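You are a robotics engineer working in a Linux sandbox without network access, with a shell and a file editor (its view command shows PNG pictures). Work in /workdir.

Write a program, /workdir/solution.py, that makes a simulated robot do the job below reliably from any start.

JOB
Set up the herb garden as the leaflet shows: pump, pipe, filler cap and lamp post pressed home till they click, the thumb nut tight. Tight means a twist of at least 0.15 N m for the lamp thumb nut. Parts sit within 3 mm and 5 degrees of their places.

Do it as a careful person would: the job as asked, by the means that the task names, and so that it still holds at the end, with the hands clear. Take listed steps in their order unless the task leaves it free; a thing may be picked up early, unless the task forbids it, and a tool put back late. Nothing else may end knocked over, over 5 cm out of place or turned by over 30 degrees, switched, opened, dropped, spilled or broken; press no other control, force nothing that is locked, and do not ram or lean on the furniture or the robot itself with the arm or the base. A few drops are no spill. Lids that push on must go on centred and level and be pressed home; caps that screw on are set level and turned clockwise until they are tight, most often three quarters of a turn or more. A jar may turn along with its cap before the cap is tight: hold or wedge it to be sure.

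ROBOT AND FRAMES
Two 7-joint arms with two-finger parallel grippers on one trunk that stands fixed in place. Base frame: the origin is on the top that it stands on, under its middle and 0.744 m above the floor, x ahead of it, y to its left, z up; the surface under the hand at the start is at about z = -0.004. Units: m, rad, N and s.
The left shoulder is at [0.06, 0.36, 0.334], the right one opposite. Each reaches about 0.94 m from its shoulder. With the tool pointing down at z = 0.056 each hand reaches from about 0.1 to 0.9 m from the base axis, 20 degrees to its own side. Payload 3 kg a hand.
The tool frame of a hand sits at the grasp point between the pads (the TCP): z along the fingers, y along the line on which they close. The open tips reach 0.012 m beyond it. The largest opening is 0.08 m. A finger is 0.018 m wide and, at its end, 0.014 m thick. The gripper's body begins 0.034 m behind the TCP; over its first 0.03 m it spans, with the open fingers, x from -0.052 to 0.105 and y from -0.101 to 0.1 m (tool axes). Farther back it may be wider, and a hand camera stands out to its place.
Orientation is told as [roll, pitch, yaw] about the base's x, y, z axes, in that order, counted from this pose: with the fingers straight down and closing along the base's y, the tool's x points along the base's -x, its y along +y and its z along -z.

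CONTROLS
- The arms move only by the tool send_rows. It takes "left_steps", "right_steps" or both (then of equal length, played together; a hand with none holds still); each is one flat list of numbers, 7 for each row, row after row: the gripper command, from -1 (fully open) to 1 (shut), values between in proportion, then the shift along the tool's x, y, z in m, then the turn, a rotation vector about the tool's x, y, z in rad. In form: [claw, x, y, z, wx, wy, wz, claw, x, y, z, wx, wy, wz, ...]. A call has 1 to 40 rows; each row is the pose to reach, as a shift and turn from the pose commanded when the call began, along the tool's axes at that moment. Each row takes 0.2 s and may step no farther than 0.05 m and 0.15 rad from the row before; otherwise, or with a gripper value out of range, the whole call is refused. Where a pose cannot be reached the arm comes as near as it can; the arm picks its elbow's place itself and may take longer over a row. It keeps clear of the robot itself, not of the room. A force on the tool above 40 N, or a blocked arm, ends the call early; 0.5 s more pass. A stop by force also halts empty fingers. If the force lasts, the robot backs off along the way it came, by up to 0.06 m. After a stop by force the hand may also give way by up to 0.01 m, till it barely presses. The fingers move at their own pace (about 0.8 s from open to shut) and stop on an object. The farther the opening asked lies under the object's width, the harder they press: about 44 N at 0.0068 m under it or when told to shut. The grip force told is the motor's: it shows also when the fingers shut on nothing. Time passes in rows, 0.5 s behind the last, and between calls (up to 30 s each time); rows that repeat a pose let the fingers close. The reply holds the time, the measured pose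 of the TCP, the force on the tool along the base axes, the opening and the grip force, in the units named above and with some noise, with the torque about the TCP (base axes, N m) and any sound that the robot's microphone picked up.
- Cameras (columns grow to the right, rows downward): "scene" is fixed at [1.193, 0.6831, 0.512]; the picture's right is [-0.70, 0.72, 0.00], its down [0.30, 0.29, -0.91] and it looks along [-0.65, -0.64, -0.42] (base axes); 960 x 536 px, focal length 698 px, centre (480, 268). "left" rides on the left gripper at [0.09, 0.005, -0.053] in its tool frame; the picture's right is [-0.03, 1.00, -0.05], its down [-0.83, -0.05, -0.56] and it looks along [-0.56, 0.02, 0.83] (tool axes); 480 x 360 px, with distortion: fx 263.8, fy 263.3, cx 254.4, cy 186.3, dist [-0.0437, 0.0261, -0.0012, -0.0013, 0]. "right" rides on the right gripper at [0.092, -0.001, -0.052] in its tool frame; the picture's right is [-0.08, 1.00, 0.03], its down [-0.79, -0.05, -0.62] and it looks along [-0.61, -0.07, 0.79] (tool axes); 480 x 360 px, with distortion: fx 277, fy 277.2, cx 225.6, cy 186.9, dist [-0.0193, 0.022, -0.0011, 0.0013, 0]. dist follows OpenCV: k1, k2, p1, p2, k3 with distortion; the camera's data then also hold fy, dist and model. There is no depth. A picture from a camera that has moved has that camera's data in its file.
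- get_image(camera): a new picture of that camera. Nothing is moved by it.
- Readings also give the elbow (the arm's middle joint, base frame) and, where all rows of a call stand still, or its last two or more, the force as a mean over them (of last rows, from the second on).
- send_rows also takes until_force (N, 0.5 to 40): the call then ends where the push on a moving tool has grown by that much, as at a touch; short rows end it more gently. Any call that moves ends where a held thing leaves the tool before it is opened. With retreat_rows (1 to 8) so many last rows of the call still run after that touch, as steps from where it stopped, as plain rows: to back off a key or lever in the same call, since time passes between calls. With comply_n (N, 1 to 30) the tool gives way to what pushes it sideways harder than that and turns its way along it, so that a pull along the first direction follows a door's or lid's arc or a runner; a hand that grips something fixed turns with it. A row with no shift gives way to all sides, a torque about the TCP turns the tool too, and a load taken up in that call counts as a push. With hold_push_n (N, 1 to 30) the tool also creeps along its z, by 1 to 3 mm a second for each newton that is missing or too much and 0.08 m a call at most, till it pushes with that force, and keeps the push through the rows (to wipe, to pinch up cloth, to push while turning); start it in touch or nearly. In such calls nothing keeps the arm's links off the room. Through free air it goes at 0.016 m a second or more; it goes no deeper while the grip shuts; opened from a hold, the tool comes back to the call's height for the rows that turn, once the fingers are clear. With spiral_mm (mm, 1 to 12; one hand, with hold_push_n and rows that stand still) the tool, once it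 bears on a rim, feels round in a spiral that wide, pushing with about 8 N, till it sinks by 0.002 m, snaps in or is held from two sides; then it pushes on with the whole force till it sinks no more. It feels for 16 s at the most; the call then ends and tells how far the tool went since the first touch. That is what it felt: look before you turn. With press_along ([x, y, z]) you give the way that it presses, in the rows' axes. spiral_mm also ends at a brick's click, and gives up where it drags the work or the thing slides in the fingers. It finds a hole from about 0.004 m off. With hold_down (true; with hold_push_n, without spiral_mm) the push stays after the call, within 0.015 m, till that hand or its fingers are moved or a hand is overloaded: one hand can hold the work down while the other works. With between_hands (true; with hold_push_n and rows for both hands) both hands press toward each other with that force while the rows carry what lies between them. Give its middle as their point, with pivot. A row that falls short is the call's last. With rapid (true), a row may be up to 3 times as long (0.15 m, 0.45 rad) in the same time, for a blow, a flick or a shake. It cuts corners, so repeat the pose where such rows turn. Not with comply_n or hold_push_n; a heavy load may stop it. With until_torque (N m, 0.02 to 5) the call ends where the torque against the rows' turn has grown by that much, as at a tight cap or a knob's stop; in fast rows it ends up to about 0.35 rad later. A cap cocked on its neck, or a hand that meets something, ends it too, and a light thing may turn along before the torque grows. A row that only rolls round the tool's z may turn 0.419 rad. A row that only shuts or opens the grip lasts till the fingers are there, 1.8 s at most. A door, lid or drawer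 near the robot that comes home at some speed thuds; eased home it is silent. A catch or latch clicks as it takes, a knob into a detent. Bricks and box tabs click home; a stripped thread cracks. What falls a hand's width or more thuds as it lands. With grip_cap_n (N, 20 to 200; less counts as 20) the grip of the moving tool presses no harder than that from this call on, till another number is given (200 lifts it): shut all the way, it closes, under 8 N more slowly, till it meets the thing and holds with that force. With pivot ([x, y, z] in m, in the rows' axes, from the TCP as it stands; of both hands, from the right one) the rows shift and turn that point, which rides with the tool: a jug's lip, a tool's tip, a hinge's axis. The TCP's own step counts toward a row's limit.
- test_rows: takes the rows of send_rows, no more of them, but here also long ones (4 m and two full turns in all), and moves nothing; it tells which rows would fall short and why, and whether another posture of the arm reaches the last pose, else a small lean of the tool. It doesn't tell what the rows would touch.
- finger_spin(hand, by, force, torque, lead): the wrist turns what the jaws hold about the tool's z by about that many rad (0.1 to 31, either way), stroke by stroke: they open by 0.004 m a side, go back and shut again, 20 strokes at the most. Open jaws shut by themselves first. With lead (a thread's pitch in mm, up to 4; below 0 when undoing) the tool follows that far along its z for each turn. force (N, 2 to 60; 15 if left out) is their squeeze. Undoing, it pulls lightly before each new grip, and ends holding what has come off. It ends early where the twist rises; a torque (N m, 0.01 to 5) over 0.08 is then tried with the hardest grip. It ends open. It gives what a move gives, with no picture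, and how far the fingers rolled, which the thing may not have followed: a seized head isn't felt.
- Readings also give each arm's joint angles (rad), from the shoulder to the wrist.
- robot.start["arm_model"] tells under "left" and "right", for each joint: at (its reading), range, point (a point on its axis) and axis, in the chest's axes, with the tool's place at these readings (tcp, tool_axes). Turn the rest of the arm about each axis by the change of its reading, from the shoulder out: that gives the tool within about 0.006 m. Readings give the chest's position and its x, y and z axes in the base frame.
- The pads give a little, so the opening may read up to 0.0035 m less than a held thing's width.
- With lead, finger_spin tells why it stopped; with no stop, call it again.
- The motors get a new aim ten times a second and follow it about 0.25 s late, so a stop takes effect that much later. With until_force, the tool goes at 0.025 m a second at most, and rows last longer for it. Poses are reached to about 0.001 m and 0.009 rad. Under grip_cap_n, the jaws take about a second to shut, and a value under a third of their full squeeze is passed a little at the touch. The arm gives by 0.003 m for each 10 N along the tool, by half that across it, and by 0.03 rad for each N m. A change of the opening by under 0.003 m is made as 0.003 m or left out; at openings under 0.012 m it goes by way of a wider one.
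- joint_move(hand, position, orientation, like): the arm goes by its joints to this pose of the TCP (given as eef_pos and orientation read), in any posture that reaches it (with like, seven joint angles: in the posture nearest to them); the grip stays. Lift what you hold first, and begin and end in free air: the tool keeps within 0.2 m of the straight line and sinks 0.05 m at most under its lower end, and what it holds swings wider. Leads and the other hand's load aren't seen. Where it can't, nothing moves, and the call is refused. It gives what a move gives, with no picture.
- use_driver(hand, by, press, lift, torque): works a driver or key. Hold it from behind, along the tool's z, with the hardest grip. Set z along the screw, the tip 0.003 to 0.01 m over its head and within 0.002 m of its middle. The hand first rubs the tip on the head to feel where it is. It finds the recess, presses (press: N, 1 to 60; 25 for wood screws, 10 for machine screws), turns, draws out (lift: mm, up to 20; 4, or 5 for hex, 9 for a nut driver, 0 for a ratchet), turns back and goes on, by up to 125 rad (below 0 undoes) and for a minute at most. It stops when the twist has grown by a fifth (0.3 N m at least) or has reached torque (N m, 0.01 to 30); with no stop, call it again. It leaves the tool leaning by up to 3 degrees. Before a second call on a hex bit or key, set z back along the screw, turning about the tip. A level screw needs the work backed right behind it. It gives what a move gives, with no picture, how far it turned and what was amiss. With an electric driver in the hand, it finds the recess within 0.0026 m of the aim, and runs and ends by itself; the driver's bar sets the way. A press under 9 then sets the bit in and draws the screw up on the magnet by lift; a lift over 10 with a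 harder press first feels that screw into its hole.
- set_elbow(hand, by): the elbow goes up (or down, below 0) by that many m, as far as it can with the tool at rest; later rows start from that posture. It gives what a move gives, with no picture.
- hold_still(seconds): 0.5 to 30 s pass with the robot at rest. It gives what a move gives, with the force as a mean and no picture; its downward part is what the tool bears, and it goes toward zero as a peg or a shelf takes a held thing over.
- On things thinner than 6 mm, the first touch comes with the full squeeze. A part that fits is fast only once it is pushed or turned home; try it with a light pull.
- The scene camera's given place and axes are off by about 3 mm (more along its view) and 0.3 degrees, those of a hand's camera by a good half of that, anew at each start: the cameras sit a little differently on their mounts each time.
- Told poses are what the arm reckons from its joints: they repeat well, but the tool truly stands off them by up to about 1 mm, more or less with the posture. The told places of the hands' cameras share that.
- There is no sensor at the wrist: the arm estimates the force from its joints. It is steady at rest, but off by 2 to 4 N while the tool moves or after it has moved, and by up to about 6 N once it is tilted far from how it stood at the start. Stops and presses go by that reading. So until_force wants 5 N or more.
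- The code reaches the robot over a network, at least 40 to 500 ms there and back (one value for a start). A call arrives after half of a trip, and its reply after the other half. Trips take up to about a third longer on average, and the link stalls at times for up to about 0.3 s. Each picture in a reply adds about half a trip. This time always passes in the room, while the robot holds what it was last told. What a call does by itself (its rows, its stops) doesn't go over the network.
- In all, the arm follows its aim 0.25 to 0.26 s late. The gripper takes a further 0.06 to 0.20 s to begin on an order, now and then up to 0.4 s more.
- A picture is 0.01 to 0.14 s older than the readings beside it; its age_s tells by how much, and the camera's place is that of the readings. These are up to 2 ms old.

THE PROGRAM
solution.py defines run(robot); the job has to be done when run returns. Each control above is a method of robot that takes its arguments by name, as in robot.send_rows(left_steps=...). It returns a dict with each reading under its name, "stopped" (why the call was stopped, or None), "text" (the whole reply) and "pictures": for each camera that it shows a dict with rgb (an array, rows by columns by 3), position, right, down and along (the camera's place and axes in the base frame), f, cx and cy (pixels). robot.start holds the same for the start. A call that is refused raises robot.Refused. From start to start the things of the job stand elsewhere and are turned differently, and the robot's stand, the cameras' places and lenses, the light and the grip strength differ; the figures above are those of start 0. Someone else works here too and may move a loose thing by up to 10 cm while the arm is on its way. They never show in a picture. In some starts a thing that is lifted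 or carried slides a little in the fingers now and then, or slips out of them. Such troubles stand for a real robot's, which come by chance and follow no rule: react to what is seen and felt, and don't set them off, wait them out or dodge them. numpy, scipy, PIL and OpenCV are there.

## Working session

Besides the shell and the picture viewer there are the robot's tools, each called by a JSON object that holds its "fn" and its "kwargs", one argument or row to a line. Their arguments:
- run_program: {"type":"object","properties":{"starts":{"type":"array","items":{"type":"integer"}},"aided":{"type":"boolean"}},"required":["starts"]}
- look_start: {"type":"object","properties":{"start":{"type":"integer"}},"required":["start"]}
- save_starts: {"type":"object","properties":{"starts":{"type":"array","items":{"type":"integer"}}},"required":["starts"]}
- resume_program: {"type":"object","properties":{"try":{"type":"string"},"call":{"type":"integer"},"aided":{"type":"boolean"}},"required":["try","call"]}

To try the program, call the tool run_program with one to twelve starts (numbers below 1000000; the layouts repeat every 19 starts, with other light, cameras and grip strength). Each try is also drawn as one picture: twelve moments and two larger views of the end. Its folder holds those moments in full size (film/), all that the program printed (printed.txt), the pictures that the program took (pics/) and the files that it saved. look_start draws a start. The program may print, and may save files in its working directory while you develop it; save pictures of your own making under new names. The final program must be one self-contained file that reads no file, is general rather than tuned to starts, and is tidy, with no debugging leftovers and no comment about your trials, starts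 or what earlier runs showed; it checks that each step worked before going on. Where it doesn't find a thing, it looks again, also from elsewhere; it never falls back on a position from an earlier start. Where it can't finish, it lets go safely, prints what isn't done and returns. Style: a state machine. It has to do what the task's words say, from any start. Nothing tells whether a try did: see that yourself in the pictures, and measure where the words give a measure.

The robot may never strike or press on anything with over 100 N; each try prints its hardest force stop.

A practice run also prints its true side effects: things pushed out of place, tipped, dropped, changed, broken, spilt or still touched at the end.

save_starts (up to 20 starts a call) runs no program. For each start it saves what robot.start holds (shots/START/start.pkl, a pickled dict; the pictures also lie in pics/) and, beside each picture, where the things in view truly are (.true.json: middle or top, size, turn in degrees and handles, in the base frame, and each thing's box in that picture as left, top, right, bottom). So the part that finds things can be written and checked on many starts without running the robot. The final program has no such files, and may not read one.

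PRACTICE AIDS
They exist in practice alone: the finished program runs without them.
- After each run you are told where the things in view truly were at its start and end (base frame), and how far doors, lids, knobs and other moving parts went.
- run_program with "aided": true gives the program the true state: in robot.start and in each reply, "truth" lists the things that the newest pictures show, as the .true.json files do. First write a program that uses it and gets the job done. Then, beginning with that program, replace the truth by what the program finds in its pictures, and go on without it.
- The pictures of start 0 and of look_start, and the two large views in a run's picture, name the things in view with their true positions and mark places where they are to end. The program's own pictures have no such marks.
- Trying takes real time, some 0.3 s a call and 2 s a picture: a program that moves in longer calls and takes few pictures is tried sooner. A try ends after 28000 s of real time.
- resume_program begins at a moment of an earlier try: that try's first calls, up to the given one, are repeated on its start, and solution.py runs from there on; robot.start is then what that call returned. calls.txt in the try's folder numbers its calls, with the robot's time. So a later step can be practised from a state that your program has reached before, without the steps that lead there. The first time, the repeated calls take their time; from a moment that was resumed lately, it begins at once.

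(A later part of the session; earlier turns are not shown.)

View /workdir/tmp/m.png

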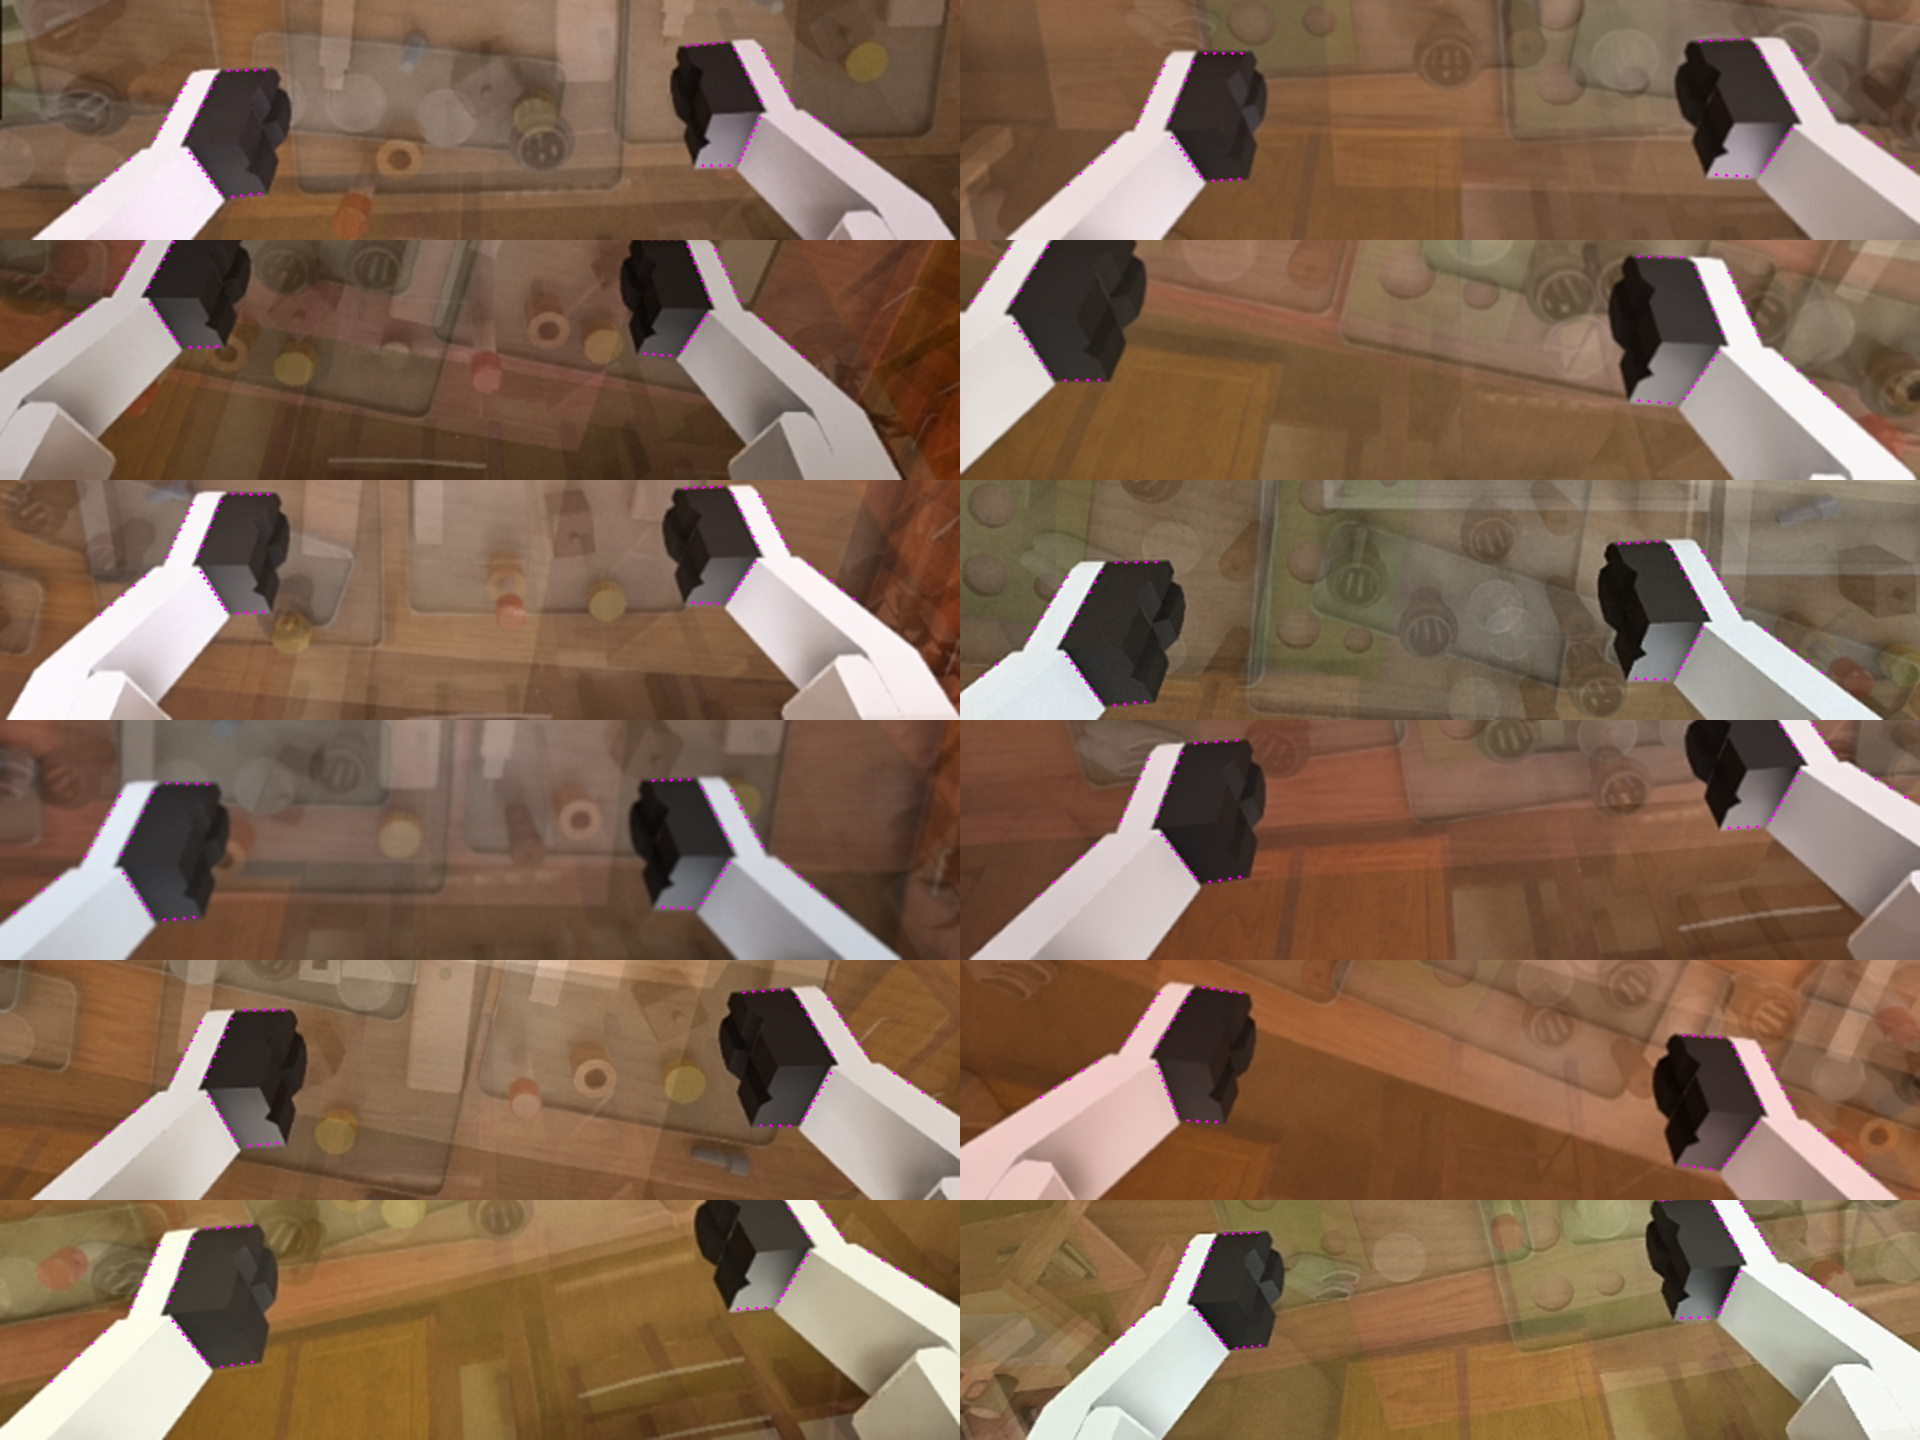

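```bash
cd /workdir && ls . src dev runs && cat src/a_geometry.py src/b_shapes.py
```

```text
.:
dev
pics
runs
shots
solution.py
src
start0
tmp

dev:
base.py
e1.py
e2.py
e3.py
env.py
fingerfit.py
mont.py
ortho.py
shapefit.py
surv.py

runs:
002_start0
003_start0
004_start0
005_start0
005_start1
005_start10
005_start11
005_start2
005_start3
005_start4
005_start5
005_start6
005_start7
005_start8
005_start9
006_start12
006_start13
006_start14
006_start15
006_start16
006_start17
006_start18

src:
a_geometry.py
b_shapes.py
c_vision.py
"""Sets up the herb garden with two arms, in the order of its leaflet.

The parts are found by fitting 3-D edge models to the pictures of the hand
cameras. A state machine then takes each part through: find, pick, stand it
upright (by passing it to the other hand), fit, check.
"""
import itertools
import math

import cv2
import numpy as np
from scipy import fft
from scipy.spatial.transform import Rotation

MM = 0.001
EX, EY, EZ = np.eye(3)
FINGERS_DOWN = np.diag([-1.0, 1.0, -1.0])
SIDES = ("left", "right")


# --------------------------------------------------------------------------
# Geometry
# --------------------------------------------------------------------------

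def norm(v):
    return float(np.linalg.norm(v))


def unit(v):
    return v / np.maximum(np.linalg.norm(v, axis=-1, keepdims=True), 1e-12)


def wrap(angle, period=2 * math.pi):
    return (angle + period / 2) % period - period / 2


def rot(vector):
    return cv2.Rodrigues(np.array(vector, float))[0]


def rotvec(matrix):
    return Rotation.from_matrix(matrix).as_rotvec()


def between(a, b):
    """The shortest rotation that takes direction a to direction b."""
    axis = np.cross(a, b)
    return rot(unit(axis) * math.atan2(norm(axis), np.dot(a, b)))


def downward(yaw, pitch=0.0):
    """Tool axes with the fingers down; pitch swings the camera toward the vertical."""
    return rot(EZ * yaw) @ rot(EY * pitch) @ FINGERS_DOWN


def ramp(x, zero, one):
    return np.clip((x - zero) / (one - zero), 0.0, 1.0)


class Pose:
    """A rigid placement: position p and axes R."""

    def __init__(self, p=(0, 0, 0), R=np.eye(3)):
        self.p, self.R = np.array(p, float), np.array(R, float)

    def __matmul__(self, other):
        return Pose(self.R @ other.p + self.p, self.R @ other.R)

    def inv(self):
        return Pose(-self.R.T @ self.p, self.R.T)

    def out(self, points):
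        return np.asarray(points) @ self.R.T + self.p

    def into(self, points):
        return (np.asarray(points) - self.p) @ self.R

    def shifted(self, by):
        return Pose(self.p + by, self.R)

    def back(self, distance):
        """Drawn back along its own z axis."""
        return self.shifted(-distance * self.R[:, 2])

    def turned(self, R, about):
        return Pose(R @ (self.p - about) + about, R @ self.R)

    def towards(self, other, share):
        return Pose(self.p + share * (other.p - self.p),
                    self.R @ rot(share * rotvec(self.R.T @ other.R)))

    def angle_to(self, other):
        return math.acos(np.clip((np.trace(self.R.T @ other.R) - 1) / 2, -1, 1))

    @property
    def yaw(self):
        return math.atan2(-self.R[0, 1], self.R[1, 1])

    @property
    def tilt(self):
        return math.acos(np.clip(self.R[2, 2], -1, 1))


class Shape:
    """The model of a part, in mm at nominal size: edges, convex solids and colour spots."""

    def __init__(self):
        self.points = np.zeros((0, 3))
        self.tangents = np.zeros((0, 3))
        self.skin = np.zeros((0, 3))
        self.cones, self.solids, self.spots = [], [], []

    def _edge(self, points, tangents):
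        self.points = np.vstack([self.points, points])
        self.tangents = np.vstack([self.tangents, tangents])

    def line(self, a, b):
        a, b = np.array(a, float), np.array(b, float)
        n = int(np.clip(norm(b - a) / 2.0, 2, 40))
        share = (np.arange(n) + 1.0) / (n + 1)
        self._edge(a + share[:, None] * (b - a), np.tile(unit(b - a), (n, 1)))

    def rect(self, x, y, hx, hy, z):
        corners = [(x + i * hx, y + j * hy, z) for i, j in ((-1, -1), (1, -1), (1, 1), (-1, 1))]
        for a, b in zip(corners, corners[1:] + corners[:1]):
            self.line(a, b)

    def ring(self, r, z, x=0.0, y=0.0):
        spokes = circle(int(np.clip(3 * r, 14, 44)))
        self._edge(r * spokes + (x, y, z), np.cross(EZ, spokes))

    def box(self, x, y, hx, hy, z0, z1, edges="top foot sides", rounding=0.0):
        inset = 0.3 * rounding
        ex, ey = hx - inset, hy - inset
        if "top" in edges:
            self.rect(x, y, ex, ey, z1 - inset)
        if "foot" in edges:
            self.rect(x, y, ex, ey, z0 + inset)
        if "sides" in edges:
            for i, j in itertools.product((-1, 1), repeat=2):
                self.line((x + i * ex, y + j * ey, z0), (x + i * ex, y + j * ey, z1))
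        low, high = np.array([x - hx, y - hy, z0]), np.array([x + hx, y + hy, z1])
        self.solids.append((np.vstack([np.eye(3), -np.eye(3)]), np.r_[high, -low] - inset))
        spacing = max(3.5, norm(high - low) / 60)
        axes = [np.linspace(a, b, int((b - a) / spacing) + 2) for a, b in zip(low, high)]
        grid = np.stack(np.meshgrid(*axes), -1).reshape(-1, 3)
        self.skin = np.vstack([self.skin, grid[((grid == low) | (grid == high)).any(1)]])

    def cone(self, r0, z0, r1, z1, edges="top foot sides"):
        if "top" in edges:
            self.ring(r1, z1)
        if "foot" in edges:
            self.ring(r0, z0)
        if "sides" in edges:
            self.cones.append((r0, z0, r1, z1))
        slope = (r1 - r0) / (z1 - z0)
        normals = circle(16) / math.cos(math.pi / 16) - slope * EZ
        self.solids.append((np.vstack([normals, EZ, -EZ]),
                            np.r_[np.full(16, r0 - slope * z0), z1, -z0]))
        rings = [(r0 + slope * (z - z0), z) for z in np.linspace(z0, z1, int((z1 - z0) / 4) + 2)]
        rings.append((r1 / 2, z1))
        self.skin = np.vstack([self.skin] + [r * circle(int(2 * r) + 4) + z * EZ for r, z in rings])

    def paint(self, colour, points):
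        self.spots.append((colour, np.array(points, float)))

    def outline(self, eye):
        """Edge points and their tangents, with the round sides as seen from the eye."""
        points, tangents = [self.points], [self.tangents]
        reach, bearing = math.hypot(eye[0], eye[1]), math.atan2(eye[1], eye[0])
        for r0, z0, r1, z1 in self.cones:
            at_eye = r0 + (r1 - r0) * (eye[2] - z0) / (z1 - z0)
            if abs(at_eye) >= reach:
                continue
            n = int(np.clip((z1 - z0) / 2.0, 2, 16))
            share = (np.arange(n)[:, None] + 0.5) / n
            for sign in (-1, 1):
                angle = bearing + sign * math.acos(at_eye / reach)
                spoke = np.array([math.cos(angle), math.sin(angle), 0.0])
                a, b = r0 * spoke + z0 * EZ, r1 * spoke + z1 * EZ
                points.append(a + share * (b - a))
                tangents.append(np.tile(unit(b - a), (n, 1)))
        return np.vstack(points), np.vstack(tangents)

    def hides(self, eye, points, grow):
        """Which points lie behind the solids, each grown by so many mm."""
        hidden = np.zeros(len(points), bool)
        rays = points - eye
        for normals, offsets in self.solids:
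            gap = offsets + grow - normals @ eye
            rate = rays @ normals.T
            rate[rate == 0] = 1e-9
            hit = gap / rate
            enter = np.where(rate < 0, hit, 0.0).max(1)
            leave = np.where(rate > 0, hit, 1.0).min(1)
            hidden |= np.maximum(enter, 0.0) < np.minimum(leave, 1.0)
        return hidden


def circle(n):
    angles = np.arange(n) * 2 * math.pi / n
    return np.c_[np.cos(angles), np.sin(angles), np.zeros(n)]


def patch(xs, ys, zs):
    return list(itertools.product(xs, ys, zs))


class Thing:
    """A shape at a pose; size is its scale against the nominal model."""

    def __init__(self, kind, pose, size, shape=None):
        self.kind, self.pose, self.size = kind, pose, size
        self.shape = shape or SHAPES[kind]
        self.score = 0.0

    def at(self, pose):
        return Thing(self.kind, pose, self.size, self.shape)

    def out(self, points):
        return self.pose.out(np.asarray(points, float) * (MM * self.size))

    def into(self, points):
        return self.pose.into(points) / (MM * self.size)

    def skin(self):
        return self.out(self.shape.skin)

    @property
    def middle(self):
        return self.out((self.shape.skin.min(0) + self.shape.skin.max(0)) / 2)

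    def hides(self, eye, points, grow):
        return self.shape.hides(self.into(eye), self.into(points), grow)


# --------------------------------------------------------------------------
# The kit and the hand (mm at nominal size; z is up when a part is fitted)
# --------------------------------------------------------------------------

# Hue (centre, spread) in degrees, then the ranges of saturation and value.
COLOURS = {
    "green": ((118, 42), (0.25, 1), (0.15, 9)),
    "blue": ((212, 28), (0.40, 1), (0.25, 9)),
    "yellow": ((56, 14), (0.28, 1), (0.72, 9)),
    "red": ((357, 16), (0.42, 1), (0.48, 9)),
    "brown": ((18, 30), (0.20, 1), (0.08, 0.70)),
    "wood": ((30, 16), (0.30, 1), (0.55, 9)),
    "black": ((0, 180), (0, 1), (0, 0.36)),
    "dark": ((0, 180), (0, 0.35), (0, 0.52)),
    "white": ((0, 180), (0, 0.20), (0.62, 9)),
}

POT_HOLES = [(k * 63.1, -22.3) for k in (-1.5, -0.5, 0.5, 1.5)]
GAUGE_HOLE, PIPE_HOLE, CAP_HOLE = (-106.9, 32.6), (-56.0, 31.6), (96.7, 31.5)
SOCKET = (0.0, 79.4)
RIM, FLOOR, DECK_THICK = 80.2, 5.1, 5.3
PUMP_TOP, SHOULDER, TENON_TOP, STUD_TOP, COLLAR = 40.6, 166.5, 186.6, 199.0, 21.4


def tank_shape():
    s = Shape()
    s.rect(0, 0, 140.4, 64.2, RIM)
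    s.box(0, 0, 140.4, 64.2, 0, FLOOR, "")
    s.line((-18.4, 94.6, RIM), (18.4, 94.6, RIM))
    for sign in (-1, 1):
        s.box(sign * 137.4, 0, 3, 64.2, 0, RIM, "")
        s.box(0, sign * 61.2, 140.4, 3, 0, RIM, "")
        s.box(sign * 16, SOCKET[1], 2.4, 15.2, 12, RIM, "")
        s.line((sign * 18.4, 64.2, RIM), (sign * 18.4, 94.6, RIM))
        s.paint("white", patch((-120, -60, 0, 60, 120), [sign * 62], [RIM]))
    s.box(0, 92.2, 18.4, 2.4, 12, RIM, "")
    s.rect(*SOCKET, 11.5, 8.5, RIM - 2.5)
    s.paint("white", patch((-16, 16), (72, 82, 92), [RIM]))
    return s


def deck_shape():
    s = Shape()
    s.box(0, 0, 133.4, 57.0, 0, DECK_THICK, "top")
    s.box(0, 17.3, 18.3, 4.1, DECK_THICK, 28.5, "", 2)
    for hole in POT_HOLES:
        s.ring(19.7, DECK_THICK, *hole)
    for radius, hole in ((9.2, GAUGE_HOLE), (8.4, PIPE_HOLE), (13.3, CAP_HOLE)):
        s.ring(radius, DECK_THICK, *hole)
    s.paint("green", patch((-126, -80, -30, 30, 65, 126), (-50, 5, 50), [DECK_THICK]))
    return s


def lamp_shape():
    s = Shape()
    s.box(0, 0, 17.3, 16.3, 0, COLLAR, "top sides")
    s.rect(0, 0, 7.4, 6.4, COLLAR)
    s.box(0, -47, 12.2, 31, 0, 17.3, "")
    for x in (-12.1, 12.1):
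        s.line((x, -18, 17.3), (x, -77, 17.3))
    s.box(0, -101.4, 106.9, 23.6, 0, 17.2, "top", 3)
    s.ring(5.8, 17.2, 0, -101.9)
    s.paint("white", patch((-95, -60, -25, 25, 60, 95), (-115, -88), [17.2]))
    s.paint("white", patch((-6, 6), (-25, -45, -65), [17.3]))
    return s


def post_shape():
    s = Shape()
    s.box(0, 0, 11.2, 8.15, 0, SHOULDER)
    s.box(0, 0, 7.15, 6.1, SHOULDER, TENON_TOP - 0.5, "top sides")
    s.cone(2.5, TENON_TOP, 2.5, STUD_TOP, "sides")
    heights = (6, 40, 80, 120, 160)
    s.paint("white", patch((-4, 4), (-8.15, 8.15), heights) + patch((-11.2, 11.2), [0], heights)
            + patch([0], (-6.1, 6.1), (172, 180)))
    return s


def pump_shape():
    s = Shape()
    s.box(0, 0, 22.4, 18.4, 0, PUMP_TOP, rounding=3)
    s.cone(4.6, PUMP_TOP, 4.6, 50.0, "top sides")
    s.paint("dark", patch((-15, 15), (-11, 11), (0, PUMP_TOP))
            + patch((-15, 15), (-18.4, 18.4), (8, 32)) + patch((-22.4, 22.4), (-11, 11), (8, 32)))
    return s


def round_shape(cones, paints, rings=()):
    """A turned part; each paint is a colour with the (radius, height) of its spots."""
    s = Shape()
    for cone in cones:
        s.cone(*cone)
    for ring in rings:
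        s.ring(*ring)
    for colour, places in paints:
        s.paint(colour, np.vstack([r * circle(8) + z * EZ for r, z in places]))
    return s


def fingers_shape(opening):
    """Both fingers in the tool frame, with the edges that the hand's camera sees."""
    s = Shape()
    half = opening / MM / 2
    lines = [((8.75, 9.05, 9.85), (8.75, 9.3, -5.15)), ((8.75, 8.7, -5.3), (-8.75, 8.25, -5.25)),
             ((-8.75, 8.25, -5.25), (-8.75, 0.15, -4.75)), ((8.75, 9.05, 9.85), (8.75, -1.25, 9.55)),
             ((8.75, 14.3, 9.1), (8.75, 14.6, -5.3)), ((8.75, 15.85, -5.45), (9.5, 21.75, -15.5))]
    for sign in (-1, 1):
        for ends in lines:
            s.line(*[(x, sign * (half + y), z) for x, y, z in ends])
        s.box(0, sign * (half + 7.2), 9, 7.4, -5.5, 11, "")
        s.box(0, sign * (half + 14), 10, 6.5, -14, -5.5, "")
        s.box(0, sign * (half + 19), 10.5, 7.5, -36, -14, "")
        s.box(0, sign * (half + 8), 10.5, 8, -36, -27, "")
        s.paint("white", patch([8.75], [sign * (half + 11.8)], (-2, 0, 2, 4, 6)))
    return s


SHAPES = {
    "tank": tank_shape(),
    "deck": deck_shape(),
    "lamp": lamp_shape(),
    "post": post_shape(),
    "pump": pump_shape(),
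    "pipe": round_shape(
        [(9.6, 0, 9.6, 14.2), (9.6, 14.2, 5.8, 18, ""), (5.8, 18, 5.8, 44.6, "top sides")],
        [("blue", [(9.6, 7), (5.8, 26), (5.8, 38), (2, 44.6)])]),
    "pot": round_shape(
        [(15.5, 0, 18.8, 39.4, "foot sides"), (24.9, 39.4, 24.9, 41.6, "top foot"),
         (18.9, 41.6, 18.9, 50, "")],
        [("black", [(17.2, 20), (22, 41.6), (12, 50)])], [(16.3, 50)]),
    "plug": round_shape(
        [(11.5, 0, 13.0, 59.6)], [("brown", [(11.9, 15), (12.7, 45), (8.5, 59.6)])], [(3.6, 59.6)]),
    "dome": round_shape(
        [(23.6, 0, 23.6, 32, "top sides"), (23.6, 32, 19, 36.8, "")],
        [("white", [(8, 36.8), (16, 36.8)])]),
    "cap": round_shape(
        [(13, 0, 13, 9, ""), (17.1, 9, 17.1, 20.4)], [("yellow", [(5, 20.4), (12, 20.4)])]),
    "gauge": round_shape(
        [(8.6, 0, 8.6, 56, "foot sides"), (12.2, 56, 12.2, 72), (12.2, 72, 10.2, 74.3, "")],
        [("red", [(6, 74.3), (12.2, 65)])]),
    "nut": round_shape([(13.8, 0, 13.8, 15.4)], [("green", [(4, 15.4), (10, 15.4)])]),
    "stand": round_shape([(17.3, 0, 17.3, 30.4)], [("wood", [(13.3, 30.4)])], [(9.3, 30.4)]),
}

# How far a part can turn about its z before it looks the same (0: it is round).
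SYMMETRY = {"tank": 2 * math.pi, "deck": 2 * math.pi, "lamp": 2 * math.pi, "leaflet": 2 * math.pi,
            "post": math.pi, "pump": math.pi}

UPRIGHT = np.eye(3)
ON_BACK = rot(EX * math.pi / 2)
ON_EDGE = ON_BACK @ rot(EZ * math.pi / 2)
RESTS = {"post": [ON_BACK, ON_EDGE], "pump": [UPRIGHT, ON_BACK, ON_EDGE],
         "pipe": [UPRIGHT, rot(EX * 1.69)]}
```

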